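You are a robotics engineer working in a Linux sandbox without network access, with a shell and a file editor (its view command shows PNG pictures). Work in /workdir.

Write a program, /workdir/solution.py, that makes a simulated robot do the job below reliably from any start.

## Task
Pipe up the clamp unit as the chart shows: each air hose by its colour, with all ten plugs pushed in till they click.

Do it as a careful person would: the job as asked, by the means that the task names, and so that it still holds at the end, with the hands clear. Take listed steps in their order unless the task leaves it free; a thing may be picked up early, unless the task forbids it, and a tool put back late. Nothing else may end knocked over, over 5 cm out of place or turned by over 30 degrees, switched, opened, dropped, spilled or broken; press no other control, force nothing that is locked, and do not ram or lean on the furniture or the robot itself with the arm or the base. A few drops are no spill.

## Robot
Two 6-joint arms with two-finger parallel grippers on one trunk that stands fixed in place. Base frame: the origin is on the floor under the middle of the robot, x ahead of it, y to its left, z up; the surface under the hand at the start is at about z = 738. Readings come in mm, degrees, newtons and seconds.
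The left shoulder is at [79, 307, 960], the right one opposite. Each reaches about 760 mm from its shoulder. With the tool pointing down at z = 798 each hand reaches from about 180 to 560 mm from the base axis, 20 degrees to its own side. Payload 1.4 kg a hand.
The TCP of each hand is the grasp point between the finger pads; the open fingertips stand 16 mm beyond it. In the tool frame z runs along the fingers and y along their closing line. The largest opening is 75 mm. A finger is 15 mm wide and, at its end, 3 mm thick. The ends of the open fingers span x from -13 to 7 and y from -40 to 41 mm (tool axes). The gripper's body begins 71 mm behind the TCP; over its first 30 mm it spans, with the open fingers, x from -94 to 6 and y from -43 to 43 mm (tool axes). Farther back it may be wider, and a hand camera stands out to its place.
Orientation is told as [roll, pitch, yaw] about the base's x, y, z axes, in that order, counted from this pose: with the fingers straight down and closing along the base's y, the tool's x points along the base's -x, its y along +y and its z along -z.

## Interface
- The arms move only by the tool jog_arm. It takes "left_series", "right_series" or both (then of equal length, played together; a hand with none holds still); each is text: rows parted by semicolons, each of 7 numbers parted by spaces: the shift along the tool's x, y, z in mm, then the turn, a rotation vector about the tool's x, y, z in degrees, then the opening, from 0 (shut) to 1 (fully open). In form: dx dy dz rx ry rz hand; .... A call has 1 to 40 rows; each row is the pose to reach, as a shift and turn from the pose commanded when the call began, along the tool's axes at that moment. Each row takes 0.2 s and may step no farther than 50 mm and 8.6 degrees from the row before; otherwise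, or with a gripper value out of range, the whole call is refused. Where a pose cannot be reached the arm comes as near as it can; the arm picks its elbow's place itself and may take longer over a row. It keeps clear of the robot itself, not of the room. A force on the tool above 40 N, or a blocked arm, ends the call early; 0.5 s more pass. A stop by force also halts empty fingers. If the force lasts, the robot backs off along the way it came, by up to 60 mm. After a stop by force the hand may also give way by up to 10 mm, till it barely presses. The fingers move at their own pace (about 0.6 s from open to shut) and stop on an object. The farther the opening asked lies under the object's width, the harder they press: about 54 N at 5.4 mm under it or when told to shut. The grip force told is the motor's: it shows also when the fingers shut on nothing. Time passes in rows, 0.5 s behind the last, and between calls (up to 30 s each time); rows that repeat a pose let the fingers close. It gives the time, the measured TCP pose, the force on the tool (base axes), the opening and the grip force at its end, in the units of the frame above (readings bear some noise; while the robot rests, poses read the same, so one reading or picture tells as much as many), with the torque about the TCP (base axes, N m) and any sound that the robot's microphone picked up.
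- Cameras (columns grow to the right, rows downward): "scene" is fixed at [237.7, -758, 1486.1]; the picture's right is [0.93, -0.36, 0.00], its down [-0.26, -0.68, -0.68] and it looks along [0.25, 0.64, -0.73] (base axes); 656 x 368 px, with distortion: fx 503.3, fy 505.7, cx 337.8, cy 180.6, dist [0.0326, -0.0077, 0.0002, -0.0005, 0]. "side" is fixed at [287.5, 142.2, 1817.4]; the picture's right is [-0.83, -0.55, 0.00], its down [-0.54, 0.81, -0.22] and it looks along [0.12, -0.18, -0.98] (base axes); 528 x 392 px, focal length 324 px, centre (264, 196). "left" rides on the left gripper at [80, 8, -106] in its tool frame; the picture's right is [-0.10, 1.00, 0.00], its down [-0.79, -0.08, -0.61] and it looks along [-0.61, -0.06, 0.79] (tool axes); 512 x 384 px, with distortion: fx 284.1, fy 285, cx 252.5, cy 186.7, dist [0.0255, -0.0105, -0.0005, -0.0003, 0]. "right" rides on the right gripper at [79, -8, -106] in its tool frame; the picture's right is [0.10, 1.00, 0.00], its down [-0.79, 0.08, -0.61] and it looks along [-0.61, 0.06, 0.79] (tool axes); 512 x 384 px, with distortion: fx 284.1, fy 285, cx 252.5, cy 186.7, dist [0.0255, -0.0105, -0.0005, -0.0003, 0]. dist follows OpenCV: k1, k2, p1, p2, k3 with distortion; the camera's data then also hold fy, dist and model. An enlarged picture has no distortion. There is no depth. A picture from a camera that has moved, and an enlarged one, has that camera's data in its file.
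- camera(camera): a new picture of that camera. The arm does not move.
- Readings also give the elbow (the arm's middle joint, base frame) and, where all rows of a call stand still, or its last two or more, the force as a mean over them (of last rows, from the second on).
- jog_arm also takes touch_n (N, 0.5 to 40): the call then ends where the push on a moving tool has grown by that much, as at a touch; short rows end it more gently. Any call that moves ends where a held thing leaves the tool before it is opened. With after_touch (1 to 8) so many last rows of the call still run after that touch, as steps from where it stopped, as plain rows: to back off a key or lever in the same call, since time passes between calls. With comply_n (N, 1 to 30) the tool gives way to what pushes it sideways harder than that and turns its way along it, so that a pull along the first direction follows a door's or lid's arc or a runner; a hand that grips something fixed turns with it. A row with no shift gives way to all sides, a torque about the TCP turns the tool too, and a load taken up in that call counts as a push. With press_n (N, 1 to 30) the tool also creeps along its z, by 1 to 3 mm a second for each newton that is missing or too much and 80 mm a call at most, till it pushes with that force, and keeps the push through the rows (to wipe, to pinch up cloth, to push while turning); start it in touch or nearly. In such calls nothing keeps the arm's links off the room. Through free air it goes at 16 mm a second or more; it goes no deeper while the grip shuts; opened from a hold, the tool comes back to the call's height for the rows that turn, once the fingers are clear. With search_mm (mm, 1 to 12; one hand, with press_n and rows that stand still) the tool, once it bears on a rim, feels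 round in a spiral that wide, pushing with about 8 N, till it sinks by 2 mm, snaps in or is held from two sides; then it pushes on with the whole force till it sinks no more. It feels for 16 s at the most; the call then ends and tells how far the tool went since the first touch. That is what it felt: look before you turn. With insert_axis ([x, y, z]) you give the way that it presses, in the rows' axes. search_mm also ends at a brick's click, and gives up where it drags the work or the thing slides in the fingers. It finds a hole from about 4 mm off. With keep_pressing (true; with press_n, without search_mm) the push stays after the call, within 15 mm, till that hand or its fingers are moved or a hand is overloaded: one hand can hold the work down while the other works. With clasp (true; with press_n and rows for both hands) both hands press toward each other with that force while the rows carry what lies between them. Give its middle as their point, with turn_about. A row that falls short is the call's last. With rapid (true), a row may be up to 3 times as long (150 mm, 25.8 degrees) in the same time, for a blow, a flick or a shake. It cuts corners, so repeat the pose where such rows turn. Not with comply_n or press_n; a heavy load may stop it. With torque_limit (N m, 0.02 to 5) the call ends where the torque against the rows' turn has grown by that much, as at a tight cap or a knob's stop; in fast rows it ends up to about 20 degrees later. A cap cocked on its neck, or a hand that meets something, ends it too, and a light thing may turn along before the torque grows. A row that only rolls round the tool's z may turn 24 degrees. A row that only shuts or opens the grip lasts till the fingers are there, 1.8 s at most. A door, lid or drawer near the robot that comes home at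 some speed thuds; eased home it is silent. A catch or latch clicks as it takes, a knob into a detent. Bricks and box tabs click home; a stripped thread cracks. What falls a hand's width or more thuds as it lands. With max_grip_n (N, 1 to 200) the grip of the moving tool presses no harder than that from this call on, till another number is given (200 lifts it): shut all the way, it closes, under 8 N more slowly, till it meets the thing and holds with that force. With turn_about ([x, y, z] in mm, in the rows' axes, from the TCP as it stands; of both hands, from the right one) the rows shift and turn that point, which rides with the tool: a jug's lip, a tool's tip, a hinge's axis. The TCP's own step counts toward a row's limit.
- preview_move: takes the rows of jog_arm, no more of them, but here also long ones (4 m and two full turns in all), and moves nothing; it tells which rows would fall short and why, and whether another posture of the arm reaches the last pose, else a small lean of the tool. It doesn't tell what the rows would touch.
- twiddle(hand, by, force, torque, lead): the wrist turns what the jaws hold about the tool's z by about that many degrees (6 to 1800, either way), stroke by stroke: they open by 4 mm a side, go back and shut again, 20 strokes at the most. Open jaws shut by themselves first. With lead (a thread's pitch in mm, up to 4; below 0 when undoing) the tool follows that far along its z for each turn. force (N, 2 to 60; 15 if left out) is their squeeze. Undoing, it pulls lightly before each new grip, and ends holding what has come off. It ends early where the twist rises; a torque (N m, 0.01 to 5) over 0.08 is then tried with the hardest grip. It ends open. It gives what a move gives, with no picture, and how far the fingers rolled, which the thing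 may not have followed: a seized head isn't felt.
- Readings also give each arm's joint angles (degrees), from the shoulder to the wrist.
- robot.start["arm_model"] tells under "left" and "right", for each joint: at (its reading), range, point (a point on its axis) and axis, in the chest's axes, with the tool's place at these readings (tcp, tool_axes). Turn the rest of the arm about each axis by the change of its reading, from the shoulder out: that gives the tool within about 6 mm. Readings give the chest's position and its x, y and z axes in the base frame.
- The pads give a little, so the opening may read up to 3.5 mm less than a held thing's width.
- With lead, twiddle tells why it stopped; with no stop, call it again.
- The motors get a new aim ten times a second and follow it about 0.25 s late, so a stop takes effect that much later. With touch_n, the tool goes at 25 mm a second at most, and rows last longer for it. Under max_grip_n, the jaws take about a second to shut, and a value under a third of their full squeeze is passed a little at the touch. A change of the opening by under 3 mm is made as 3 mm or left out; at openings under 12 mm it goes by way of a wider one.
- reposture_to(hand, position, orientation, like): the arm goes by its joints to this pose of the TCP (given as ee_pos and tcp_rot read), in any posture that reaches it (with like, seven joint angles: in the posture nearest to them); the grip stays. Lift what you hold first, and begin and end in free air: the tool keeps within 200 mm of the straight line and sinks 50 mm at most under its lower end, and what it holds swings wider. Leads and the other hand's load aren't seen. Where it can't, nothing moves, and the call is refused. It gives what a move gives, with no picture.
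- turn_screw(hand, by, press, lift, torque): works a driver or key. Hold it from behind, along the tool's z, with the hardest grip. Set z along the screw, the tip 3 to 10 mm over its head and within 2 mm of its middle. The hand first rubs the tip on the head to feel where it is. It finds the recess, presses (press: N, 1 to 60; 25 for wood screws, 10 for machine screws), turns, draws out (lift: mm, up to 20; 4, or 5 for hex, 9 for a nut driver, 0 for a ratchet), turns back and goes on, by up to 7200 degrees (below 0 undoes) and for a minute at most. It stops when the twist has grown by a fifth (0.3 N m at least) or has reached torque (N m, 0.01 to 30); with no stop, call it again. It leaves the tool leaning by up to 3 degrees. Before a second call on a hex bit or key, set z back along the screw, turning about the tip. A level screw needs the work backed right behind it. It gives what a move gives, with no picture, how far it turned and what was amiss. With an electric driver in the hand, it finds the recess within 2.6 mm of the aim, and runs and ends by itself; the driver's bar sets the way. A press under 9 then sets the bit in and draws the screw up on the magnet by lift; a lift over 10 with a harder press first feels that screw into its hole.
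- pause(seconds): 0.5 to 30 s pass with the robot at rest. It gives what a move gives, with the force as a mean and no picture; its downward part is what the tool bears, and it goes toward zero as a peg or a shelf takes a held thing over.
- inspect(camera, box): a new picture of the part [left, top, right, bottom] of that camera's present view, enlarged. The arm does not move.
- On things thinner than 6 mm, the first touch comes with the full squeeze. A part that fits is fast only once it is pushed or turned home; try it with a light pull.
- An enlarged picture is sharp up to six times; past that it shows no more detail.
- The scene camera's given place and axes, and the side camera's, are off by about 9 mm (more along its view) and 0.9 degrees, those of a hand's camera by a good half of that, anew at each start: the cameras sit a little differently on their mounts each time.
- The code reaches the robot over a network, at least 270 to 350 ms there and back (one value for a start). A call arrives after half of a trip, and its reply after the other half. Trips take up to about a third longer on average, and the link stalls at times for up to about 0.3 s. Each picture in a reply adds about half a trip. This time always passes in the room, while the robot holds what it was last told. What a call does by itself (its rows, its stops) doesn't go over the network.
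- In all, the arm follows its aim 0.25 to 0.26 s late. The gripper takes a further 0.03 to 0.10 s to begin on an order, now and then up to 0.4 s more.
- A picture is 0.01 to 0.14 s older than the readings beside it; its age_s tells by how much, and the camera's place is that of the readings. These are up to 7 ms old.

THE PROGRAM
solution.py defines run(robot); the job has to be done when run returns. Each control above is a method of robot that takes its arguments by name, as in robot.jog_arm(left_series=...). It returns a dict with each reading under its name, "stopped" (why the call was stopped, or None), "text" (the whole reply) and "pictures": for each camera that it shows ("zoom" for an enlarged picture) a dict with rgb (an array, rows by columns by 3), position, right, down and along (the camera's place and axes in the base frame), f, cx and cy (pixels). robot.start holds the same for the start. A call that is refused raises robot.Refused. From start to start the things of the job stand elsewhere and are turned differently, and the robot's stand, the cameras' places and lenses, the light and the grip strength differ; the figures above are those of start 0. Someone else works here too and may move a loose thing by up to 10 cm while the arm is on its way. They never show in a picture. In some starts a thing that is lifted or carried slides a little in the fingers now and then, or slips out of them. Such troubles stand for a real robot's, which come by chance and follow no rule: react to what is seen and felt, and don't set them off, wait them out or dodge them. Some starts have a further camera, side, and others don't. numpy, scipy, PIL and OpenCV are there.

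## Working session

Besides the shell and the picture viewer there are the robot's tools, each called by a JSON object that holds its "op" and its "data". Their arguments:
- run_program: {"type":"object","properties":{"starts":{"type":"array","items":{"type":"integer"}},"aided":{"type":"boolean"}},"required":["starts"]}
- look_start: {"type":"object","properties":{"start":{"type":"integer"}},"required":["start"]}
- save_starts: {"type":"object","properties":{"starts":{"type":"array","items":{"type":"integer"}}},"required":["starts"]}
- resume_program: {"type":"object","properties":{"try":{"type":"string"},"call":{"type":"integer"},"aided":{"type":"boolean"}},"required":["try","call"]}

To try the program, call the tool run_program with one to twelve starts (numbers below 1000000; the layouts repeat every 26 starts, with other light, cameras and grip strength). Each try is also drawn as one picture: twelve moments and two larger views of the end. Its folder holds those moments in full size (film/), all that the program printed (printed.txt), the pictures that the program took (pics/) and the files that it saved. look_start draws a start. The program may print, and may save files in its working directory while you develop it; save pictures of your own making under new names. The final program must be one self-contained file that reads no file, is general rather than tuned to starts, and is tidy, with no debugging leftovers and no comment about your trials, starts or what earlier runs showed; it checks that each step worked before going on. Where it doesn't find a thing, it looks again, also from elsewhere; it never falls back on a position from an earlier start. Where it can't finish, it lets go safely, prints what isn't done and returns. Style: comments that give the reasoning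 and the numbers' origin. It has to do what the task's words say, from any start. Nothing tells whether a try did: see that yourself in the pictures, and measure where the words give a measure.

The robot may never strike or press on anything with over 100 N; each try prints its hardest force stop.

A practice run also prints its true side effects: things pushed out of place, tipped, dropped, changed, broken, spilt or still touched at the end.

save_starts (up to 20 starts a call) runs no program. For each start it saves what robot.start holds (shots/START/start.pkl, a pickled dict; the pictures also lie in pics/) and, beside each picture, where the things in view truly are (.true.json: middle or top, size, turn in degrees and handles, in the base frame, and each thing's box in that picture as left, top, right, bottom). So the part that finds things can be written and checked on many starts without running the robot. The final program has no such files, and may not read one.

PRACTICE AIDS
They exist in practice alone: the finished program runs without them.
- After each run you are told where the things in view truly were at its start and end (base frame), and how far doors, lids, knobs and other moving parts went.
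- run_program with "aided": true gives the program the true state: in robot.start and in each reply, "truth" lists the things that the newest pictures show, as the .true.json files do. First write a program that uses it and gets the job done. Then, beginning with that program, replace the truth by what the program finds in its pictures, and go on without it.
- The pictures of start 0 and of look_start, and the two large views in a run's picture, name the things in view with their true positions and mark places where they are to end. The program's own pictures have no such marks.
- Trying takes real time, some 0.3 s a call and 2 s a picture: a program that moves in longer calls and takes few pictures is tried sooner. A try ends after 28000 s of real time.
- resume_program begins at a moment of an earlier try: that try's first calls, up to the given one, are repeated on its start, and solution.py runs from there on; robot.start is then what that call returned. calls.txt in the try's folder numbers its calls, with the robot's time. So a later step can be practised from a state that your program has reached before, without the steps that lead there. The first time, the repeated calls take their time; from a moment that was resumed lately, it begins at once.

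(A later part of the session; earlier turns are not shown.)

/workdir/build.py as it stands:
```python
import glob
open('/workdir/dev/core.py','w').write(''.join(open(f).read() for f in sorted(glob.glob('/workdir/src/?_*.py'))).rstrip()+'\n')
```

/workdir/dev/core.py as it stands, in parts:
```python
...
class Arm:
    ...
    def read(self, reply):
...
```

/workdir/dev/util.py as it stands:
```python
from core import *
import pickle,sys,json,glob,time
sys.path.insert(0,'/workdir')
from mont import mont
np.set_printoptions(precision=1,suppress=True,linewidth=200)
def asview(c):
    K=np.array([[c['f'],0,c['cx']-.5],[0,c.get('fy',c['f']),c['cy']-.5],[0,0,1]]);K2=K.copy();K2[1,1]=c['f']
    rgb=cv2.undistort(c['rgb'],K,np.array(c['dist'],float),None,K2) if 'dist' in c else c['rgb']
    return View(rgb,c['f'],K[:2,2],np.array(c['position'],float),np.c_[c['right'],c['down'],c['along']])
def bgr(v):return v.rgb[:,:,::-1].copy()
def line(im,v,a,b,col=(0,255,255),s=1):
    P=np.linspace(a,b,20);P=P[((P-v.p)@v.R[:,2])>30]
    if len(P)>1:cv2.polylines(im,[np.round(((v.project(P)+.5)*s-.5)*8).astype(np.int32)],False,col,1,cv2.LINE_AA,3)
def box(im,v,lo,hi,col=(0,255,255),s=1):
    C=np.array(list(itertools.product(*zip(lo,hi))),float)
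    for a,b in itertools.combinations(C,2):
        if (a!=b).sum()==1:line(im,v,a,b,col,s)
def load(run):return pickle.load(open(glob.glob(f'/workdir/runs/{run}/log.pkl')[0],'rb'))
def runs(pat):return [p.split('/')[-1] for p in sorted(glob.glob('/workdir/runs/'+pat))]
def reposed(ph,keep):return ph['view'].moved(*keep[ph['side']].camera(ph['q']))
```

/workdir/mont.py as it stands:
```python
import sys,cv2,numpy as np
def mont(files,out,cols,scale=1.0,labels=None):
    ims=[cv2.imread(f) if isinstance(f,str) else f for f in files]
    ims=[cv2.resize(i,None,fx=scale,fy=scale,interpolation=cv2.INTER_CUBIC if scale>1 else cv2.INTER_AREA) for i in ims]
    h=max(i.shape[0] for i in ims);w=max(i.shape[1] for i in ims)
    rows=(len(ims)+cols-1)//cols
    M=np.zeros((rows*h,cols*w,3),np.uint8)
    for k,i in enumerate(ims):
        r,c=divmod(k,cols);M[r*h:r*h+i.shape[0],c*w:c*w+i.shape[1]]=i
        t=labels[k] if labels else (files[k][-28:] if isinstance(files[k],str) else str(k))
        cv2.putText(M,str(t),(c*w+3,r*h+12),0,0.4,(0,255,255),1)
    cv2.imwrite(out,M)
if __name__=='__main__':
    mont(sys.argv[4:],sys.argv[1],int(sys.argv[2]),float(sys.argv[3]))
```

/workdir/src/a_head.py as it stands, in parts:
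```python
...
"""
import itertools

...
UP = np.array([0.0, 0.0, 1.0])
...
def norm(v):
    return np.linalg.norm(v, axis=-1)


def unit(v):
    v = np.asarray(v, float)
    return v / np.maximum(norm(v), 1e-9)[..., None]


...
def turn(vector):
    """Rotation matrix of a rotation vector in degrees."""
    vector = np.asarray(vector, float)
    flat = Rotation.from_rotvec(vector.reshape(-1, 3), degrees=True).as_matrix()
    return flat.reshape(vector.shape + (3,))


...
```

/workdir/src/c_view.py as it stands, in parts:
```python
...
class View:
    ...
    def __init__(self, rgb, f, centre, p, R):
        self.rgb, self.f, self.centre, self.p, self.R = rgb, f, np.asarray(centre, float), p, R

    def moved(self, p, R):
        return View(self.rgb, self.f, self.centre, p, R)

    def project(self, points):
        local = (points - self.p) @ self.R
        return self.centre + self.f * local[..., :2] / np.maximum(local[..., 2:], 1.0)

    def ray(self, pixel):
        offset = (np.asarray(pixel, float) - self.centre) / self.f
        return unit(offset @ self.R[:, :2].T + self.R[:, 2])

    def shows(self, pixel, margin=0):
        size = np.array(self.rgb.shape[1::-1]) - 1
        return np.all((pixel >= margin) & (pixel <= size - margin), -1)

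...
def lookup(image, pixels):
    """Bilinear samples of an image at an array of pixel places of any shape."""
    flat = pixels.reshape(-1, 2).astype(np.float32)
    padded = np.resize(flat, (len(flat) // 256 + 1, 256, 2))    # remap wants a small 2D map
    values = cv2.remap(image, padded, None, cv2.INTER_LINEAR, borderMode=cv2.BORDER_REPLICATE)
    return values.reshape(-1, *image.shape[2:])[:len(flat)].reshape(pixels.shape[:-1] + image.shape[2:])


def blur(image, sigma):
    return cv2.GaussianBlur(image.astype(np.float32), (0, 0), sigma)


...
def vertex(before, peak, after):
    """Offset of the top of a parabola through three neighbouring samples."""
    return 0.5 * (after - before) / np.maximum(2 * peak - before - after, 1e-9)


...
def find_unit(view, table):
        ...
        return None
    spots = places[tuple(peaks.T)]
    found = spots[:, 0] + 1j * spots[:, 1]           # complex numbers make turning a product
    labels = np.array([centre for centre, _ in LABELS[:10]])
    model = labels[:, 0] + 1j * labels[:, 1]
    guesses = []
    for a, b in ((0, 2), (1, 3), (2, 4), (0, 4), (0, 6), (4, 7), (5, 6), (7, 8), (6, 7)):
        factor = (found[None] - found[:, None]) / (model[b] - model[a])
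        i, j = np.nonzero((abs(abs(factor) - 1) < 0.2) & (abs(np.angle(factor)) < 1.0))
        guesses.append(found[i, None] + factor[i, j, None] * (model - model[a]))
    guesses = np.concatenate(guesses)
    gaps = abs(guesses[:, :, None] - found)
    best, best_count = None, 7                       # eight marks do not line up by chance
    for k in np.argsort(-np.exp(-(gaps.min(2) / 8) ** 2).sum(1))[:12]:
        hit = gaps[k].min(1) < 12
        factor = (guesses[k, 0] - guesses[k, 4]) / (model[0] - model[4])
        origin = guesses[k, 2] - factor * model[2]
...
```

```bash
cd /workdir/dev && cat t_boards.py t_cal.py dog.py && ls ../shots/100 ../shots/100/pics && cat ../shots/100/pics/*scene.true.json | head -c 2500
```

```text
from util import *
B={}
for k in range(26):
    st=pickle.load(open(f'/workdir/shots/{k}/start.pkl','rb'))
    t=json.load(open(glob.glob(f'/workdir/shots/{k}/pics/*side.true.json')[0]))
    t=t if isinstance(t,list) else t['things']
    T={}
    for f in glob.glob(f'/workdir/shots/{k}/pics/*.true.json'):
        t=json.load(open(f));t=t if isinstance(t,list) else t['things']
        for x in t:T[(x['name'],tuple(x['centre']))]=x
    t=list(T.values())
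    table=np.median([x['centre'][2] for x in t if 'plug' in x['name']])-7.8
    res=[]
    for n in ('scene','side'):
        v=asview(st['pictures'][n]);u=find_unit(v,738)
        if u is not None:
            R=v.R@u.R.T;o=v.p-R@u.p;o=v.p+(o-v.p)*(table-v.p[2])/(o[2]-v.p[2])
            res.append([*o,np.degrees(np.arctan2(R[1,0],R[0,0]))])
    b=np.mean(res,0);Rb=turn([0,0,b[3]])
    H={c:[(np.array(x['centre'])-b[:3])@Rb for x in t if x['name']==c+' hose plug'] for c in CHART}
    B[k]=(b,H)
    r={c:int(min(norm((Rb@p+b[:3])[:2]-[60,s*300]) for p in H[c] for s in(1,-1))) for c in H if H[c]}
    print(k,b.round(),list(r.values()),[len(h) for h in H.values()],[(x['name'][:6],((np.array(x['centre'])-b[:3])@Rb).round().tolist()) for x in t if 'hose' not in x['name']][:2],[(c,p.round().tolist()) for c in H for p in H[c] if p[2]>11 or p[0]<135 or p[0]>315 or abs(p[1])>330])
pickle.dump(B,open('boards.pkl','wb'))
from util import *
np.set_printoptions(precision=2)
D=[]
for r in runs('01[67]*'):
    PH,K=load(r)
    for side in K:
        if not K[side].sightings:continue
        out=[]
        for ph in PH:
            if ph['side']==side and ph['tag'] in('sight_unit','survey'):
                v=reposed(ph,K);P,U=find_marks(v,5)
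                if len(P)<6:out.append('%d:-'%len(P));continue
                w,m=resect(v,P,U);P,U=find_marks(w,3);w,m=resect(w,P,U);out.append('%d/%d:%.2f'%((m<.6).sum(),len(P),np.median(m)))
                D.append((r,side,ph['q'],w.moved(w.p,w.R),P,U,m));D[-1][3].rgb=None
        print(r,side,*out)
pickle.dump(D,open('cal.pkl','wb'))
import collections
E=collections.defaultdict(list)
for r,s,q,w,P,U,m in D:
    d=w.ray(U);X=w.p+d*((P[:,2]-w.p[2])/d[:,2])[:,None]
    for p,x in zip(P,X):E[tuple(p)].append((x-p)[:2])
for k in sorted(E):print(np.array(k),len(E[k]),np.median(E[k],0),np.percentile(abs(E[k]-np.median(E[k],0)),[68,95],axis=0).ravel())
import threading,os,sys,time,faulthandler
def dog(sec):
    def f():
        time.sleep(sec);print('WATCHDOG');sys.stdout.flush()
        import traceback
        for fr in sys._current_frames().values(): traceback.print_stack(fr,file=sys.stdout)
        sys.stdout.flush()
        import _thread;_thread.interrupt_main();time.sleep(20);os._exit(1)
    threading.Thread(target=f,daemon=True).start()
../shots/100:
pics
start.pkl

../shots/100/pics:
000_left.json
000_left.png
000_left.true.json
000_right.json
000_right.png
000_right.true.json
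000_scene.json
000_scene.png
000_scene.true.json
000_side.json
000_side.png
000_side.true.json
{"time_s": 0.0, "things": [{"name": "black air hose", "centre": [564.0, -26.0, 754.0], "corners": [[540.0, -164.0, 757.0], [540.0, -164.0, 757.0], [588.0, 112.0, 757.0], [588.0, 112.0, 757.0]], "top_z": 757.0, "box": [331, 141, 417, 219]}, {"name": "black hose plug", "centre": [593.0, 137.0, 757.0], "size": [16.0, 18.0, 40.0], "yaw": -19.0, "tilt": 90, "foot_top_z": [749.0, 765.0], "box": [314, 218, 333, 236]}, {"name": "black hose plug", "centre": [536.0, -190.0, 757.0], "size": [16.0, 18.0, 40.0], "yaw": -23.0, "tilt": 90, "foot_top_z": [749.0, 765.0], "box": [415, 130, 429, 143]}, {"name": "blue air hose", "centre": [628.0, 143.0, 754.0], "corners": [[587.0, 9.0, 757.0], [668.0, 277.0, 757.0], [668.0, 277.0, 757.0], [587.0, 9.0, 757.0]], "top_z": 757.0, "box": [245, 184, 358, 265]}, {"name": "blue hose plug", "centre": [676.0, 302.0, 757.0], "size": [16.0, 18.0, 40.0], "yaw": -26.0, "tilt": 90, "foot_top_z": [749.0, 765.0], "box": [222, 262, 246, 281]}, {"name": "blue hose plug", "centre": [580.0, -16.0, 757.0], "size": [16.0, 18.0, 40.0], "yaw": -27.0, "tilt": 90, "foot_top_z": [749.0, 765.0], "box": [357, 172, 375, 187]}, {"name": "red air hose", "centre": [644.0, -40.0, 754.0], "corners": [[623.0, -179.0, 757.0], [623.0, -179.0, 757.0], [664.0, 98.0, 757.0], [664.0, 98.0, 757.0]], "top_z": 757.0, "box": [302, 124, 386, 199]}, {"name": "red hose plug", "centre": [668.0, 124.0, 757.0], "size": [16.0, 18.0, 40.0], "yaw": 0.0, "tilt": 90, "foot_top_z": [749.0, 765.0], "box": [285, 197, 304, 214]}, {"name": "red hose plug", "centre": [619.0, -204.0, 757.0], "size": [16.0, 18.0, 40.0], "yaw": 5.0, "tilt": 90, "foot_top_z": [749.0, 765.0], "box": [385, 113, 399, 126]}, {"name":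 "yellow air hose", "centre": [688.0, 76.0, 758.0], "corners": [[621.0, -46.0, 759.0], [734.0, 208.0, 757.0], [734.0, 208.0, 757.0], [621.0, -46.0, 759.0]], "top_z": 761.0, "box": [241, 160, 358, 223]}, {"name": "yellow hose plug", "centre": [741.0, 233.0, 757.0], "size": [16.0, 18.0, 40.0], "yaw": -16.0, "tilt": 90, "foot_top_z": [745.0, 769.0], "box": [219, 220, 242, 237]}, {"name": "yellow hose plug", "centre": [607.0, -68.0, 757.0], "size": [16.0, 18.0, 40.0], "yaw": 149.0, "tilt": 87, "foot_top_z": [745.0, 770.0], "box": [356, 153, 377, 164]}, {"name": "green air hose", "centre": [696.0, -47.0, 754.0], "corners": [[662.0, -183.0, 757.0], [662.0, -183.0, 757.0], [729.0, 89.0, 757.0], [729.0, 89.0, 757.0]], "top_z": 757.0, "box": [279, 116, 372, 183]}, {"name": "green hose plug", "
```

```bash
cd /workdir/dev && sed -i 's/for k in range(26):/for k in [*range(26),*range(100,120)]:/; s/for n in (.scene.,.side.):/for n in [n for n in ("scene","side") if n in st["pictures"]]:/; /side.true.json/d' t_boards.py && python3 - <<'E'
s=open('/workdir/dev/t_boards.py').read()
s=s.replace("    t=t if isinstance(t,list) else t['things']\n    T={}","    T={}")
s=s[:s.index("    print(k,")]+"    print(k,k%26,b.round(),len(res),np.ptp(res,0).round(),list(r.values()),[len(h) for h in H.values()],st['left_ee_pos'],st['right_ee_pos']) if k>25 else 0\npickle.dump(B,open('boards.pkl','wb'))\n"
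open('/workdir/dev/t_boards.py','w').write(s)
E
time python3 t_boards.py; python3 -c "
from util import *
B=pickle.load(open('boards.pkl','rb'))
for k in range(26):print(k,B[k][0].round(),[B[j][0].round() for j in range(100,120) if j%26==k])"
```

```text
100 22 [422. 102. 749. -13.] 2 [ 9. 10.  0.  1.] [488, 567, 592, 594, 603] [2, 2, 2, 2, 2] [280.5, 182.9, 1002.1] [278.6, -443.0, 973.9]
101 23 [ 420. -114.  741.  -10.] 2 [17. 43.  0.  1.] [485, 581, 533, 501, 618] [2, 2, 2, 2, 2] [270.6, 42.8, 970.1] [319.9, -285.7, 967.6]
102 24 [ 313. -319.  749.  -47.] 1 [0. 0. 0. 0.] [363, 356, 465, 455, 485] [2, 2, 2, 2, 2] [269.0, -15.9, 977.5] [161.1, -543.5, 973.6]
103 25 [347.  35. 737.   5.] 2 [ 5. 10.  0.  0.] [470, 503, 451, 485, 584] [2, 2, 2, 2, 2] [251.0, 477.9, 961.9] [274.5, -449.1, 986.6]
104 0 [ 458. -166.  749.   -3.] 2 [14. 12.  0.  1.] [549, 621, 583, 648, 695] [2, 2, 2, 2, 2] [294.8, 405.5, 974.6] [211.1, -500.8, 1017.2]
105 1 [ 370. -267.  748.  -40.] 2 [20. 19.  0.  1.] [402, 486, 442, 508, 528] [2, 2, 2, 2, 2] [268.9, -30.1, 979.3] [159.3, -545.3, 974.7]
106 2 [226.  23. 734.  -4.] 1 [0. 0. 0. 0.] [313, 370, 429, 448, 492] [2, 2, 2, 2, 2] [261.6, 463.3, 1004.1] [307.0, -123.6, 999.2]
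107 3 [ 321. -101.  734.   -8.] 2 [ 6. 20.  0.  0.] [387, 466, 452, 541, 530] [2, 2, 2, 2, 2] [291.7, 412.0, 957.9] [316.8, -233.8, 959.9]
108 4 [463. -34. 743.  -2.] 1 [0. 0. 0. 0.] [546, 614, 606, 657, 700] [2, 2, 2, 2, 2] [271.3, 449.5, 1023.2] [252.8, -475.0, 967.1]
109 5 [477. -98. 743.  -3.] 2 [ 8. 33.  0.  0.] [574, 638, 580, 656, 689] [2, 2, 2, 2, 2] [288.9, 420.1, 966.9] [310.2, -244.5, 969.5]
110 6 [359. -46. 742.  -7.] 1 [0. 0. 0. 0.] [422, 519, 489, 608, 587] [2, 2, 2, 2, 2] [281.5, 437.1, 1004.3] [344.8, -195.1, 967.8]
111 7 [ 413. -236.  746.  -41.] 2 [14. 16.  0.  0.] [418, 393, 490, 483, 493] [2, 2, 2, 2, 2] [270.9, -28.5, 975.1] [158.4, -540.2, 974.0]
112 8 [ 218. -182.  730.  -11.] 2 [11. 18.  0.  0.] [315, 373, 355, 411, 386] [2, 2, 2, 2, 2] [269.1, -21.7, 960.2] [326.5, -375.9, 956.2]
113 9 [351. -91. 741. -10.] 2 [ 5. 28.  0.  0.] [423, 481, 494, 557, 549] [2, 2, 2, 2, 2] [287.1, 421.2, 966.3] [314.6, -237.1, 1003.1]
114 10 [ 283. -127.  742.  -15.] 2 [ 9. 17.  0.  0.] [334, 332, 426, 451, 485] [2, 2, 2, 2, 2] [271.3, 33.8, 969.0] [187.6, -529.2, 1004.1]
115 11 [396. 149. 745.  -6.] 2 [10. 24.  0.  0.] [504, 534, 561, 562, 574] [2, 2, 2, 2, 2] [325.6, 223.9, 971.1] [289.9, -420.0, 967.4]
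116 12 [360.  32. 733.   1.] 2 [1. 3. 0. 0.] [482, 559, 516, 557, 580] [2, 2, 2, 2, 2] [250.7, 476.8, 956.8] [271.5, -446.6, 957.8]
117 13 [ 365. -208.  735.  -13.] 2 [18.  4.  0.  1.] [438, 546, 478, 565, 583] [2, 2, 2, 2, 2] [312.1, 359.7, 960.3] [205.6, -613.3, 962.8]
118 14 [266.  20. 736.   6.] 2 [11. 12.  0.  1.] [298, 459, 321, 397, 460] [2, 2, 2, 2, 2] [298.3, 151.9, 1008.7] [272.4, -445.2, 960.4]
119 15 [396. 289. 749.  56.] 2 [ 4. 10.  0.  0.] [330, 441, 340, 447, 527] [2, 2, 2, 2, 2] [155.2, 535.7, 1003.9] [270.2, 19.9, 975.3]
0 [ 406. -140.  738.   -3.] [array([ 458., -166.,  749.,   -3.])]
1 [268.  11. 737.   5.] [array([ 370., -267.,  748.,  -40.])]
2 [225.  20. 738.  -4.] [array([226.,  23., 734.,  -4.])]
3 [328. -88. 742.  -8.] [array([ 321., -101.,  734.,   -8.])]
4 [451. -19. 747.  -2.] [array([463., -34., 743.,  -2.])]
5 [ 375. -120.  740.   -4.] [array([477., -98., 743.,  -3.])]
6 [450. -55. 746.  -7.] [array([359., -46., 742.,  -7.])]
7 [274. -86. 738.   4.] [array([ 413., -236.,  746.,  -41.])]
8 [ 232. -189.  741.  -11.] [array([ 218., -182.,  730.,  -11.])]
9 [452. -78. 747. -10.] [array([351., -91., 741., -10.])]
10 [ 274. -147.  735.  -15.] [array([ 283., -127.,  742.,  -15.])]
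11 [ 359. -165.  741.   -6.] [array([396., 149., 745.,  -6.])]
12 [457.  80. 749.   1.] [array([360.,  32., 733.,   1.])]
13 [ 372. -221.  731.  -13.] [array([ 365., -208.,  735.,  -13.])]
14 [473. 144. 744.   7.] [array([266.,  20., 736.,   6.])]
15 [307.  35. 737.  11.] [array([396., 289., 749.,  56.])]
16 [375. -20. 736.  13.] []
17 [490. -59. 744.  -9.] []
18 [278.  45. 742.   9.] []
19 [222.  15. 735.   8.] []
20 [453. -26. 743.  -3.] []
21 [350. -97. 731.   1.] []
22 [416. 116. 748. -13.] [array([422., 102., 749., -13.])]
23 [ 410. -119.  739.  -10.] [array([ 420., -114.,  741.,  -10.])]
24 [394. -20. 735.  -1.] [array([ 313., -319.,  749.,  -47.])]
25 [352.  27. 742.   4.] [array([347.,  35., 737.,   5.])]
real	0m28.665s
user	0m28.402s
sys	0m0.588s
```

```bash
cd /workdir && python3 mont.py v/a.png 2 1 shots/119/pics/000_scene.png shots/119/pics/000_side.png shots/105/pics/000_scene.png shots/105/pics/000_side.png
```

```text
(no output)
```

View /workdir/v/a.png

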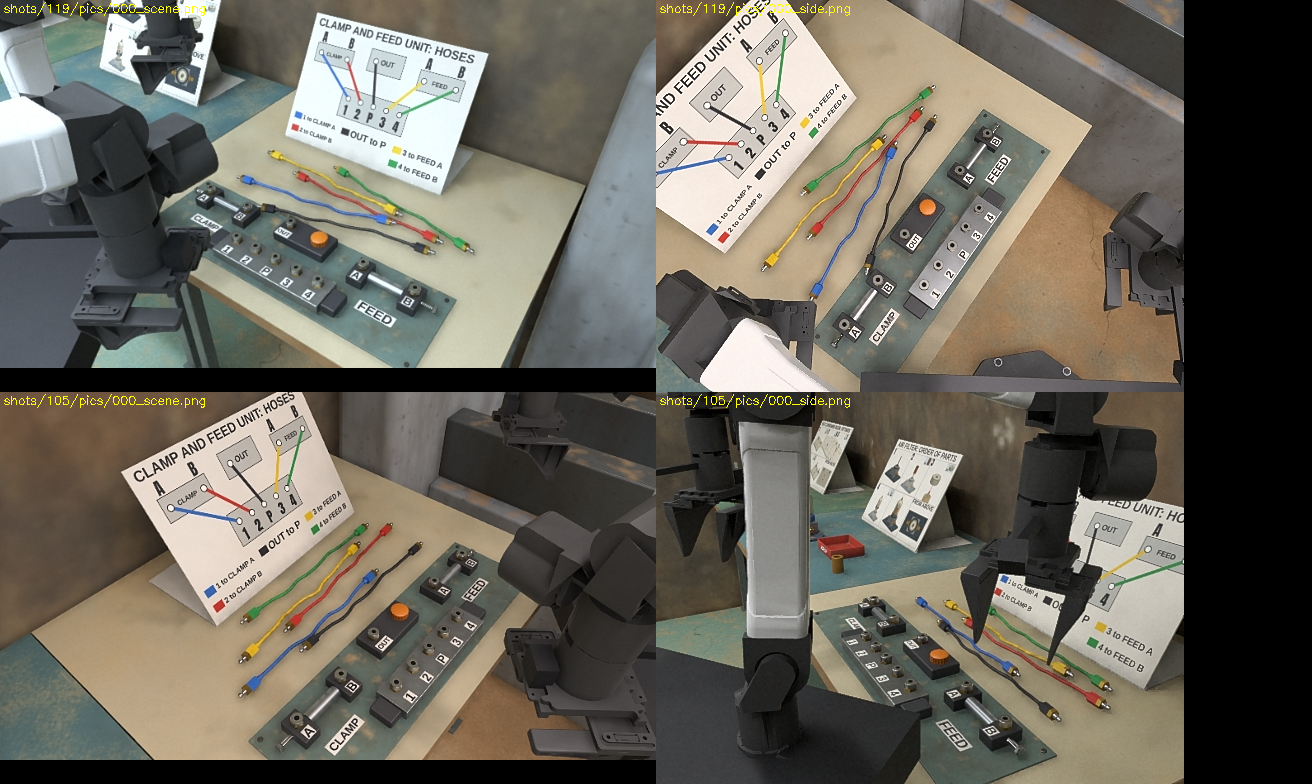

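```bash
cd /workdir/dev && python3 - <<'E'
from util import *
ims=[];sv=[]
for r in runs('01[67]*'):
    PH,K=load(r)
    n=[p for p in PH if p['tag'].startswith('near')];f=[p for p in PH if p['tag'].startswith('far')]
    print(r,len(n),len(f),[p['view'].rgb.shape for p in (n[:1]+f[:1])],[round(p['view'].f) for p in (n[:1]+f[:1])])
    rng=np.random.default_rng(len(ims))
    ims+=[cv2.resize(bgr(n[i]['view']),(320,240),interpolation=cv2.INTER_AREA) for i in rng.choice(len(n),min(2,len(n)),replace=False)]
    sv+=[cv2.resize(bgr(p['view']),(426,320),interpolation=cv2.INTER_AREA) for p in PH if p['tag']=='survey'][:1]
ims=ims[:16]
cv2.imwrite('../v/a.png',np.vstack([np.hstack(ims[i:i+4]) for i in range(0,16,4)]))
cv2.imwrite('../v/b.png',np.vstack([np.hstack(sv[i:i+3]) for i in range(0,6,3)]))
E
```

```text
016_start0 10 17 [(384, 512, 3), (384, 512, 3)] [979, 1259]
017_start28 10 18 [(384, 512, 3), (384, 512, 3)] [941, 1327]
017_start33 10 14 [(384, 512, 3), (384, 512, 3)] [960, 1592]
017_start36 9 17 [(384, 512, 3), (384, 512, 3)] [953, 1361]
017_start39 10 18 [(384, 512, 3), (384, 512, 3)] [935, 1293]
017_start40 10 16 [(384, 512, 3), (384, 512, 3)] [960, 1622]
017_start43 10 19 [(384, 512, 3), (384, 512, 3)] [966, 1339]
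017_start47 10 13 [(384, 512, 3), (384, 512, 3)] [953, 1303]
017_start50 10 18 [(384, 512, 3), (384, 512, 3)] [973, 1714]
```

View /workdir/v/a.png

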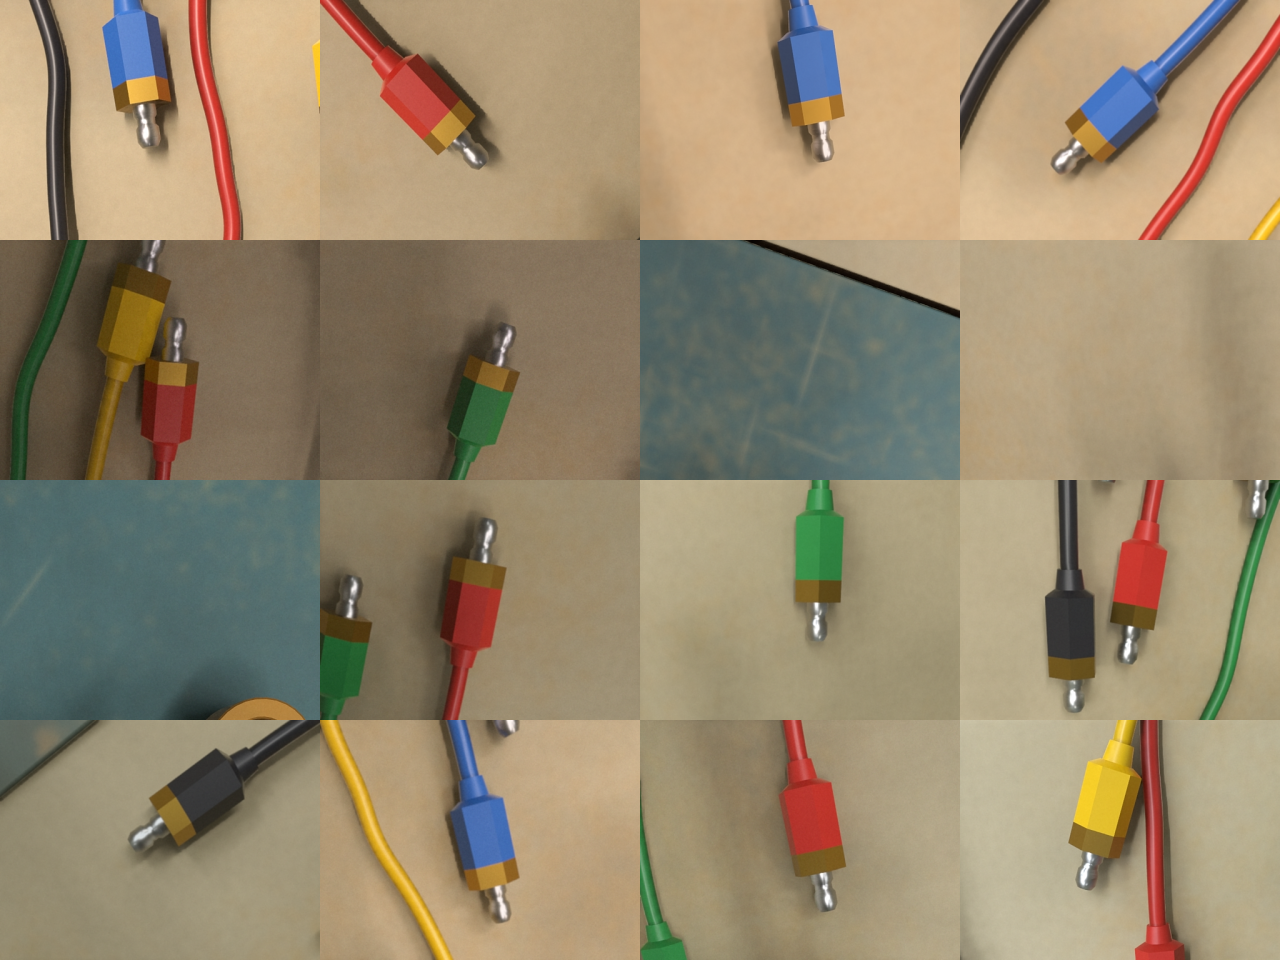

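View /workdir/v/b.png

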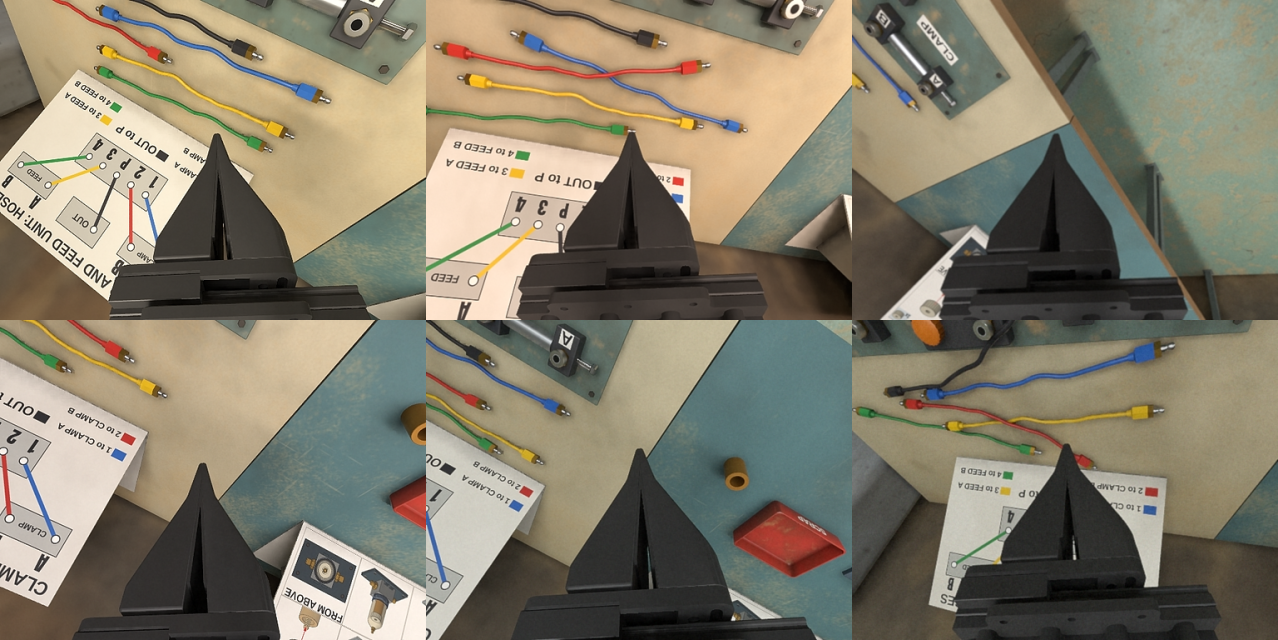

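```bash
cd /workdir && ls runs/012_start0/pics runs/013*/pics | grep -v json | tr '\n' ' '; python3 mont.py v/a.png 3 0.85 $(ls runs/012_start0/pics/*zoom.png | tail -n 6)
```

```text
runs/012_start0/pics: 000_left.png 000_right.png 000_scene.png 000_side.png 004_zoom.png 006_zoom.png 009_zoom.png 016_zoom.png 018_zoom.png 021_zoom.png 024_zoom.png 026_zoom.png 028_zoom.png 031_zoom.png 033_zoom.png 035_zoom.png 038_zoom.png 041_zoom.png 042_zoom.png 047_zoom.png 048_zoom.png  runs/013_start0/pics: 044_zoom.png 046_zoom.png 048_zoom.png 051_zoom.png 053_zoom.png 055_zoom.png 058_zoom.png 060_zoom.png 062_zoom.png 066_zoom.png 
```

View /workdir/v/a.png

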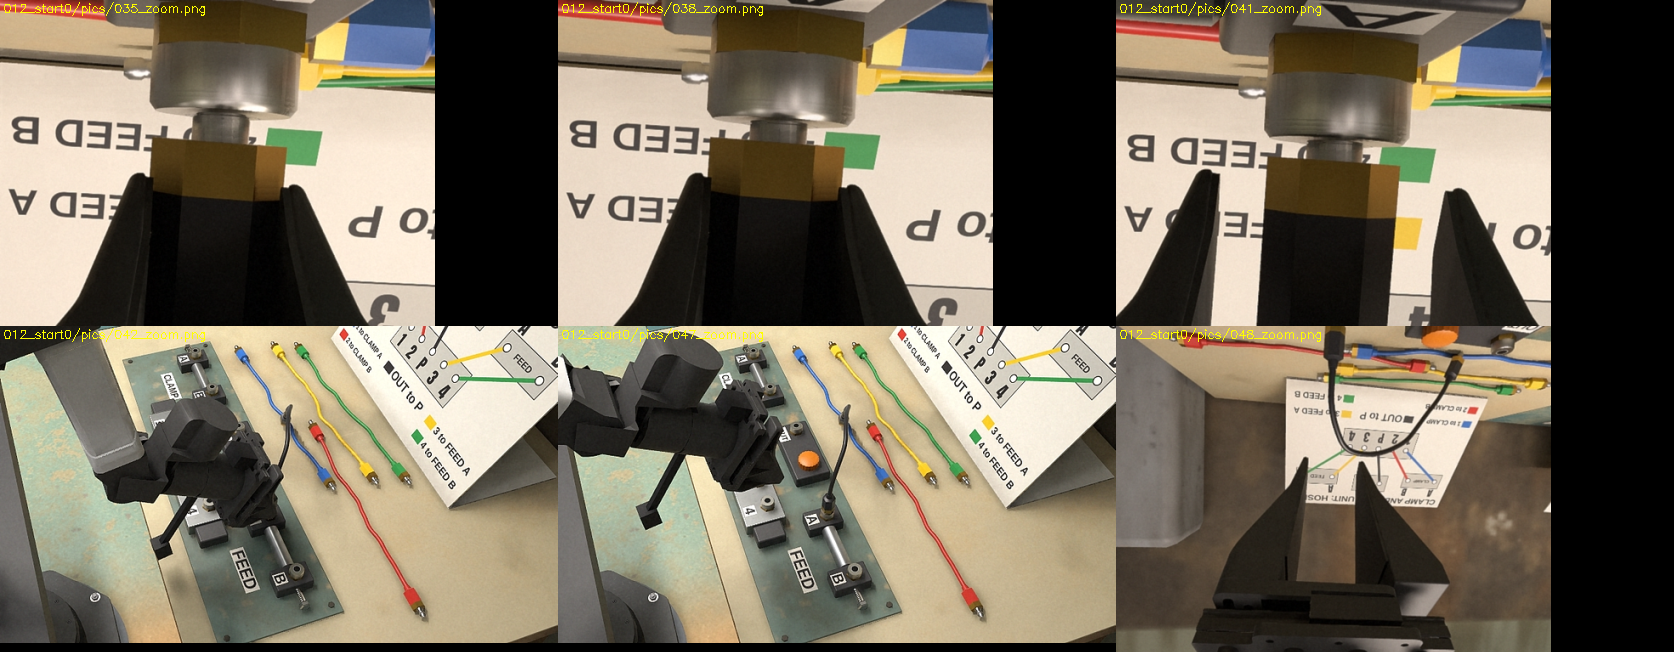

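```bash
cd /workdir && cat > src/d_plug.py <<'E'
# ---------------------------------------------------------------------------
# Plugs in pictures. A plug's frame has its origin in the middle of the hexagon,
# where the fingers take it, z towards the hose and x through one of the corners.
# ---------------------------------------------------------------------------
TIP, COLLAR, BODY, SHOULDER_OF_PLUG, NECK, HOSE_END = -25.0, -12.0, -5.0, 13.0, 15.0, 23.0
CORNER_RADIUS, FLAT_RADIUS, NIPPLE_RADIUS, HOSE_RADIUS, HOSE_LENGTH = 9.0, 7.8, 3.8, 3.0, 280.0
HUES = {"red": 0, "brass": 43, "yellow": 47, "green": 130, "blue": 220}


class Plug:
    def __init__(self, colour, p, R, score=0.0):
        self.colour, self.p, self.R, self.score = colour, p, R, score

    @property
    def axis(self):
        return self.R[:, 2]

    def at(self, z):
        return self.p + np.multiply.outer(z, self.axis)

    def into(self, p, R):
        """The same plug told in the frame with this origin and these axes."""
        return Plug(self.colour, (self.p - p) @ R, R.T @ self.R, self.score)

    def out_of(self, p, R):
        return Plug(self.colour, p + R @ self.p, R @ self.R, self.score)


def frame_round(axis, towards):
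    """Axes with the given z, and x as near to the other direction as can be."""
    z = unit(axis)
    y = unit(np.cross(z, towards))
    return np.stack([np.cross(y, z), y, np.broadcast_to(z, y.shape)], -1)


def tint(view, colour):
    """For each pixel, from 0 to 1, how far it has this colour."""
    if colour not in view.tints:
        hue, saturation, value = cv2.split(cv2.cvtColor(blur(view.rgb, 0.6), cv2.COLOR_RGB2HSV))
        saturation = saturation * value / (value + 10)      # the grain makes dark pixels look coloured
        if colour == "black":
            light = max(np.percentile(value[::4, ::4], 85), 90)
            share = np.clip((0.52 - value / light) / 0.15, 0, 1) * np.clip((0.42 - saturation) / 0.15, 0, 1)
        else:                                               # the table has brass's hue, but is paler
            apart = abs((hue - HUES[colour] + 180) % 360 - 180)
            reach, least = (21, 0.47) if colour in ("brass", "yellow") else (20 if colour == "red" else 35, 0.35)
            share = np.clip((reach - apart) / 8, 0, 1) * np.clip((saturation - least) / 0.13, 0, 1)
        view.tints[colour] = share.astype(np.float32)
    return view.tints[colour]


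def colour_match(view, colour, distance):
    """A function that tells, from 0 to 1, how well plugs at p with these axes fit the picture's colours."""
    sigma = max(0.5, 0.6 * view.f / distance)
    own, brass = tint(view, colour), tint(view, "brass")
    layers = blur(np.dstack([own, brass]), sigma)
    # Each patch: heights, offsets across, the radius it lies on, then weights for own colour and brass.
    patches = [((-3.5, 0, 4, 8, 11.5), (-6.8, -3, 3, 6.8), 8.3, (0.40, 0)),
               ((-10.7, -8.5, -6.3), (-6.8, -3, 0, 3, 6.8), 8.3, (0, 0.40)),
               ((18, 22, 26, 30), (-1.5, 1.5), 0, (0.20, 0)),
               ((-3, 2, 7, 12), (-10.5, 10.5), 0, (-0.15, 0)),
               ((18, 22), (-7.5, 7.5), 0, (-0.15, 0)),
               ((-11, -8.5, -6), (-10.5, 10.5), 0, (0, -0.15)),
               ((-16,), (-7.5, 7.5), 0, (-0.05, -0.10)),
               ((-19, -23), (-2, 2), 0, (-0.05, -0.20))]
    samples = np.array([(z, across, np.sqrt(max(radius ** 2 - across ** 2, 0)), *np.divide(weights, len(zs) * len(ys)))
                        for zs, ys, radius, weights in patches for z in zs for across in ys])

    def match(p, axis):
        points = p[..., None, :] + samples[:, 2::-1] @ np.swapaxes(frame_round(axis, view.p - p), -1, -2)
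        pixels = view.project(points)
        return np.einsum("...ij,ij,...i->...", lookup(layers, pixels), samples[:, 3:], view.shows(pixels))

    return match


def rough_fit(view, colour, p, axes, scatter, prior):
    """The best colour match near p, by scattering guesses ever more closely round the best ones."""
    rng = np.random.default_rng(0)
    match = colour_match(view, colour, norm(p - view.p))
    sight = unit(p - view.p)
    places, axes = np.broadcast_to(p, axes.shape)[:, None], axes[:, None]
    for size, kept in ((1, 40), (0.7, 16), (0.5, 8), (0.35, 4), (0.25, 3), (0.15, 2), (0.1, 1), (0.06, 1)):
        noise = rng.normal(size=(len(axes), max(12, 400 // len(axes)), 7)) * size
        noise[:, 0] = 0
        places = places + scatter * noise[..., :3] + 2 * scatter * noise[..., 3:4] * sight
        axes = unit(axes + 0.25 * noise[..., 4:])
        score = match(places, axes) - 0.03 * np.log1p((prior(places, axes) ** 2).sum(-1))
        rows = np.argsort(-score.max(1))[:kept]
        best = rows, score[rows].argmax(1)
        places, axes = places[best][:, None], axes[best][:, None]
    p, axis = places[0, 0], axes[0, 0]
    return Plug(colour, p, frame_round(axis, view.p - p), match(p, axis))


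def hexagon_edges(eye, radius, lengthwise, rings):
    """Points on those edges of a hexagonal prism that the eye sees, each with the edge's direction."""
    angles = np.radians(np.arange(7) * 60)
    corners = radius * np.c_[np.cos(angles), np.sin(angles), np.zeros(7)]
    middles = (corners[:-1] + corners[1:]) / 2
    facing = np.sum(unit(middles) * unit(eye - middles), 1)
    edges = []
    for k in range(6):
        if max(facing[k], facing[k - 1]) > 0:
            edges += [(corners[k] + z * UP, UP) for z in lengthwise]
        if facing[k] > 0.15:
            side = corners[k + 1] - corners[k]
            edges += [(corners[k] + share * side + z * UP, unit(side)) for z in rings for share in (0.2, 0.4, 0.6, 0.8)]
    return edges


def round_edges(eye, profile):
    """The same for the two outlines of a turned part, given as heights and radii."""
    out, edges = unit(eye * [1, 1, 0]), []
    for z, radius in profile:
        cosine = min(radius / norm(eye[:2]), 1)
        edges += [(radius * (cosine * out + side * np.sqrt(1 - cosine ** 2) * np.cross(UP, out)) + z * UP, UP)
                  for side in (-1, 1)]
    return edges


def plug_edges(eye):
    lengthwise = np.r_[np.linspace(COLLAR + 1, BODY - 1, 5), np.linspace(BODY + 1.5, SHOULDER_OF_PLUG - 1.5, 7)]
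    return (hexagon_edges(eye, CORNER_RADIUS, lengthwise, (COLLAR, BODY, SHOULDER_OF_PLUG))
            + round_edges(eye, [(z, NIPPLE_RADIUS) for z in (-21.5, -20.5, -15, -14, -13)]))


def find_edges(view, points, directions, reach):
    """The clearest edge across each point, within reach mm: its pixel, its normal and its contrast."""
    pixels = view.project(points)
    along = unit(view.project(points + 0.1 * directions) - pixels)
    normal = along[:, ::-1] * [1, -1]
    scale = view.f / norm(points[0] - view.p)
    count = int(np.ceil(reach * scale)) + 2
    steps = np.arange(-count - 1, count + 2)
    places = (pixels[:, None, None] + steps[:, None, None] * normal[:, None, None]
              + np.linspace(-0.5, 0.5, 5)[:, None] * scale * along[:, None, None])
    profile = lookup(view.smooth, places).mean(2)
    slope = norm(profile[:, 2:] - profile[:, :-2])
    inner = slope[:, 1:-1]
    peaks = (inner >= slope[:, :-2]) & (inner >= slope[:, 2:])
    k = (peaks * np.sqrt(inner) * np.exp(-(steps[2:-2] / count) ** 2)).argmax(1)
    before, peak, after = (slope[np.arange(len(k)), k + i] for i in range(3))
    offset = steps[2:-2][k] + np.clip(vertex(before, peak, after), -1, 1)
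    contrast = peak * peaks.any(1) * view.shows(pixels, count)
    return pixels + offset[:, None] * normal, normal, contrast


def edge_fit(view, p, R, edges, prior, reaches):
    """Move a model onto the picture's edges. Gives its pose and the share of its edges that were found."""
    probes = np.vstack([np.zeros(6), 0.01 * np.eye(6)])
    probe_turns = turn(probes[:, 3:])
    for reach in reaches:
        points, directions = np.transpose(edges((view.p - p) @ R), (1, 0, 2))
        pixels, normal, contrast = find_edges(view, p + points @ R.T, directions @ R.T, reach)
        trust = np.clip((contrast - 2) / 8, 0, 1)           # the grain alone makes edges of 2 grey levels
        tolerance = max(0.5, 0.25 * reach * view.f / norm(p - view.p))
        for widen in (3, 1.5, 1, 1):
            ps, Rs = p + probes[:, :3], probe_turns @ R
            misses = np.sum((view.project(ps[:, None] + points @ Rs.transpose(0, 2, 1)) - pixels) * normal, -1)
            weight = np.sqrt(trust) / (1 + (misses[0] / (widen * tolerance)) ** 2)
            residuals = np.c_[misses * weight / (2 * tolerance), prior(ps, Rs[..., 2]), probes / 5]
            step = np.linalg.lstsq((residuals[1:] - residuals[0]).T / 0.01, -residuals[0], rcond=None)[0]
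            p, R = p + step[:3], turn(step[3:]) @ R
    return p, R, np.mean(trust / (1 + (misses[0] / tolerance) ** 2))


def fine_fit(view, plug, prior):
    """Refine a rough pose on the hexagon's edges, trying each roll about the plug's axis."""
    tries = [edge_fit(view, plug.p, plug.R @ turn([0, 0, roll]), plug_edges, prior, (1.6, 1.2, 0.8))
             for roll in range(0, 60, 10)]
    p, R, _ = max(tries, key=lambda fit: fit[2])
    p, R, found = edge_fit(view, p, R, plug_edges, prior, (0.8, 0.5, 0.4))
    fitted = Plug(plug.colour, p, R, colour_match(view, plug.colour, norm(p - view.p))(p, R[:, 2]))
    fitted.found = found
    return fitted


def resting(p, axis):
    """Prior of a loose plug: its lowest point is mostly on the table, or on a hose that lies there."""
    rise = axis[..., 2]
    flank = FLAT_RADIUS * np.sqrt(np.maximum(1 - rise ** 2, 0))
    lowest = p[..., 2] + np.minimum.reduce([TIP * rise - flank / 3, COLLAR * rise - flank, NECK * rise - flank])
    return np.stack([lowest / np.where(lowest > 0, 5, 2), np.minimum(rise, 0) / 0.15], -1)


def all_directions(count):
    """Unit vectors spread evenly from straight up to a little under the level."""
    height = np.linspace(0.99, -0.25, count)
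    angle = np.arange(count) * np.pi * (3 - np.sqrt(5))
    return np.c_[np.sqrt(1 - height ** 2) * np.cos(angle), np.sqrt(1 - height ** 2) * np.sin(angle), height]


def spot_plugs(view, colour, count, usable=None):
    """Rough poses of what looks most like plugs of this colour: thick blobs of it next to brass."""
    rows, columns = np.indices(view.rgb.shape[:2])
    rays = view.ray(np.dstack([columns, rows]))
    distance = (view.p[2] - 12) / np.maximum(-rays[..., 2], 0.05)
    places = view.p + distance[..., None] * rays
    within = np.all(abs(places[..., :2] - [200, 0]) < [330, 580], -1)
    if usable is not None:
        within &= usable
    own = tint(view, colour) > 0.5
    mm = distance / view.f
    thickness = cv2.distanceTransform(own.astype(np.uint8), cv2.DIST_L2, 5) * mm
    brass = cv2.distanceTransform((tint(view, "brass") > 0.4).astype(np.uint8), cv2.DIST_L2, 5) * mm > 1.5
    to_brass = cv2.distanceTransform((~brass).astype(np.uint8), cv2.DIST_L2, 5) * mm
    merit = (np.minimum(thickness, 18 - thickness) - 0.3 * np.maximum(to_brass - 11, 0)) * within
    plugs = []
    for _ in range(count):
        peak = np.unravel_index(merit.argmax(), merit.shape)
        if merit[peak] < 3.5:
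            break
        merit[np.hypot(rows - peak[0], columns - peak[1]) * mm[peak] < 15] = 0
        plugs.append(rough_fit(view, colour, places[peak], all_directions(120), 3.0, resting))
    return sorted(plugs, key=lambda plug: -plug.score)


E
python3 - <<'E'
s=open('/workdir/src/c_view.py').read()
s=s.replace("""np.asarray(centre, float), p, R

""","""np.asarray(centre, float), p, R
        self.tints = {}

    @functools.cached_property
    def smooth(self):
        return blur(self.rgb, 0.7)

""").replace("abs(np.angle(factor)) < 1.0","abs(np.angle(factor)) < 1.35")
open('/workdir/src/c_view.py','w').write(s)
s=open('/workdir/src/a_head.py').read()
s=s.replace("import itertools","import functools\nimport itertools")
open('/workdir/src/a_head.py','w').write(s)
E
python3 build.py; cd dev; cat >> util.py <<'E'
def draw(im,v,p,R,edges=None,col=(255,0,255),s=1):
    P=np.transpose((edges or plug_edges)((v.p-p)@R),(1,0,2))[0]
    for u in v.project(p+P@R.T):cv2.circle(im,tuple(np.round(((u+.5)*s-.5)*8).astype(int).tolist()),8,col,-1,cv2.LINE_AA,3)
def crop(im,v,p,half=32,out=200):
    u=v.project(p);h=half*v.f/norm(p-v.p);k=out/2/h
    return cv2.warpAffine(im,np.array([[k,0,out/2-k*u[0]],[0,k,out/2-k*u[1]]]),(out,out),flags=cv2.INTER_LINEAR)
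def label(im,t):
    for i,l in enumerate(t.split('\n')):
        cv2.putText(im,l,(2,11+12*i),0,.38,(0,0,0),2,cv2.LINE_AA);cv2.putText(im,l,(2,11+12*i),0,.38,(255,255,255),1,cv2.LINE_AA)
    return im
def sheet(ims,cols,f='/workdir/v/a.png'):
    ims=list(ims);ims+=[ims[0]*0]*(-len(ims)%cols)
    cv2.imwrite(f,np.vstack([np.hstack(ims[i:i+cols]) for i in range(0,len(ims),cols)]))
E
cat > t_plug.py <<'E'
from util import *
out=[];t0=time.time()
for r in runs('01[67]*'):
    PH,K=load(r)
    for i,ph in enumerate(PH):
        if not ph['tag'].startswith(sys.argv[1]) or not K[ph['side']].sightings:continue
        c=ph['tag'].split()[1];v=reposed(ph,K)
        S=spot_plugs(v,c,2)
        if not S:out.append((r,i,c,v,None,None,ph['guess']));continue
        f=fine_fit(v,S[0],resting);v.tints={};del v.smooth
        out.append((r,i,c,v,S[0],f,ph['guess']))
print(len(out),time.time()-t0)
pickle.dump(out,open(f'pl_{sys.argv[1]}.pkl','wb'))
out.sort(key=lambda o:-1 if o[5] is None else o[5].found)
ims=[]
for r,i,c,v,s,f,g in out[:18]+out[-6:]:
    im=bgr(v)
    if f is None:ims.append(label(crop(im,v,g,50),r[4:]+' %d none'%i+c));continue
    draw(im,v,f.p,f.R);ims.append(label(crop(im,v,f.p),'%s %d\n%.2f %.2f e%.2f z%.1f t%.0f'%(r[4:],i,s.score,f.score,f.found,f.p[2],np.degrees(np.arcsin(f.axis[2])))))
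sheet(ims,6)
F=[o[5] for o in out if o[5]]
for n,x in dict(z=[f.p[2] for f in F],tilt=[np.degrees(np.arcsin(f.axis[2])) for f in F],found=[f.found for f in F],score=[f.score for f in F]).items():print(n,np.round(np.percentile(x,[0,5,16,50,84,95,100]),2).tolist())
E
python3 t_plug.py near
```

```text
74 6.567682266235352
z [4.38, 6.59, 7.79, 9.03, 11.63, 15.2, 23.44]
tilt [-5.27, -0.62, -0.26, 0.2, 2.97, 6.6, 35.73]
found [0.16, 0.49, 0.63, 0.74, 0.8, 0.82, 0.84]
score [0.52, 0.73, 0.84, 0.91, 0.98, 0.99, 1.0]
```

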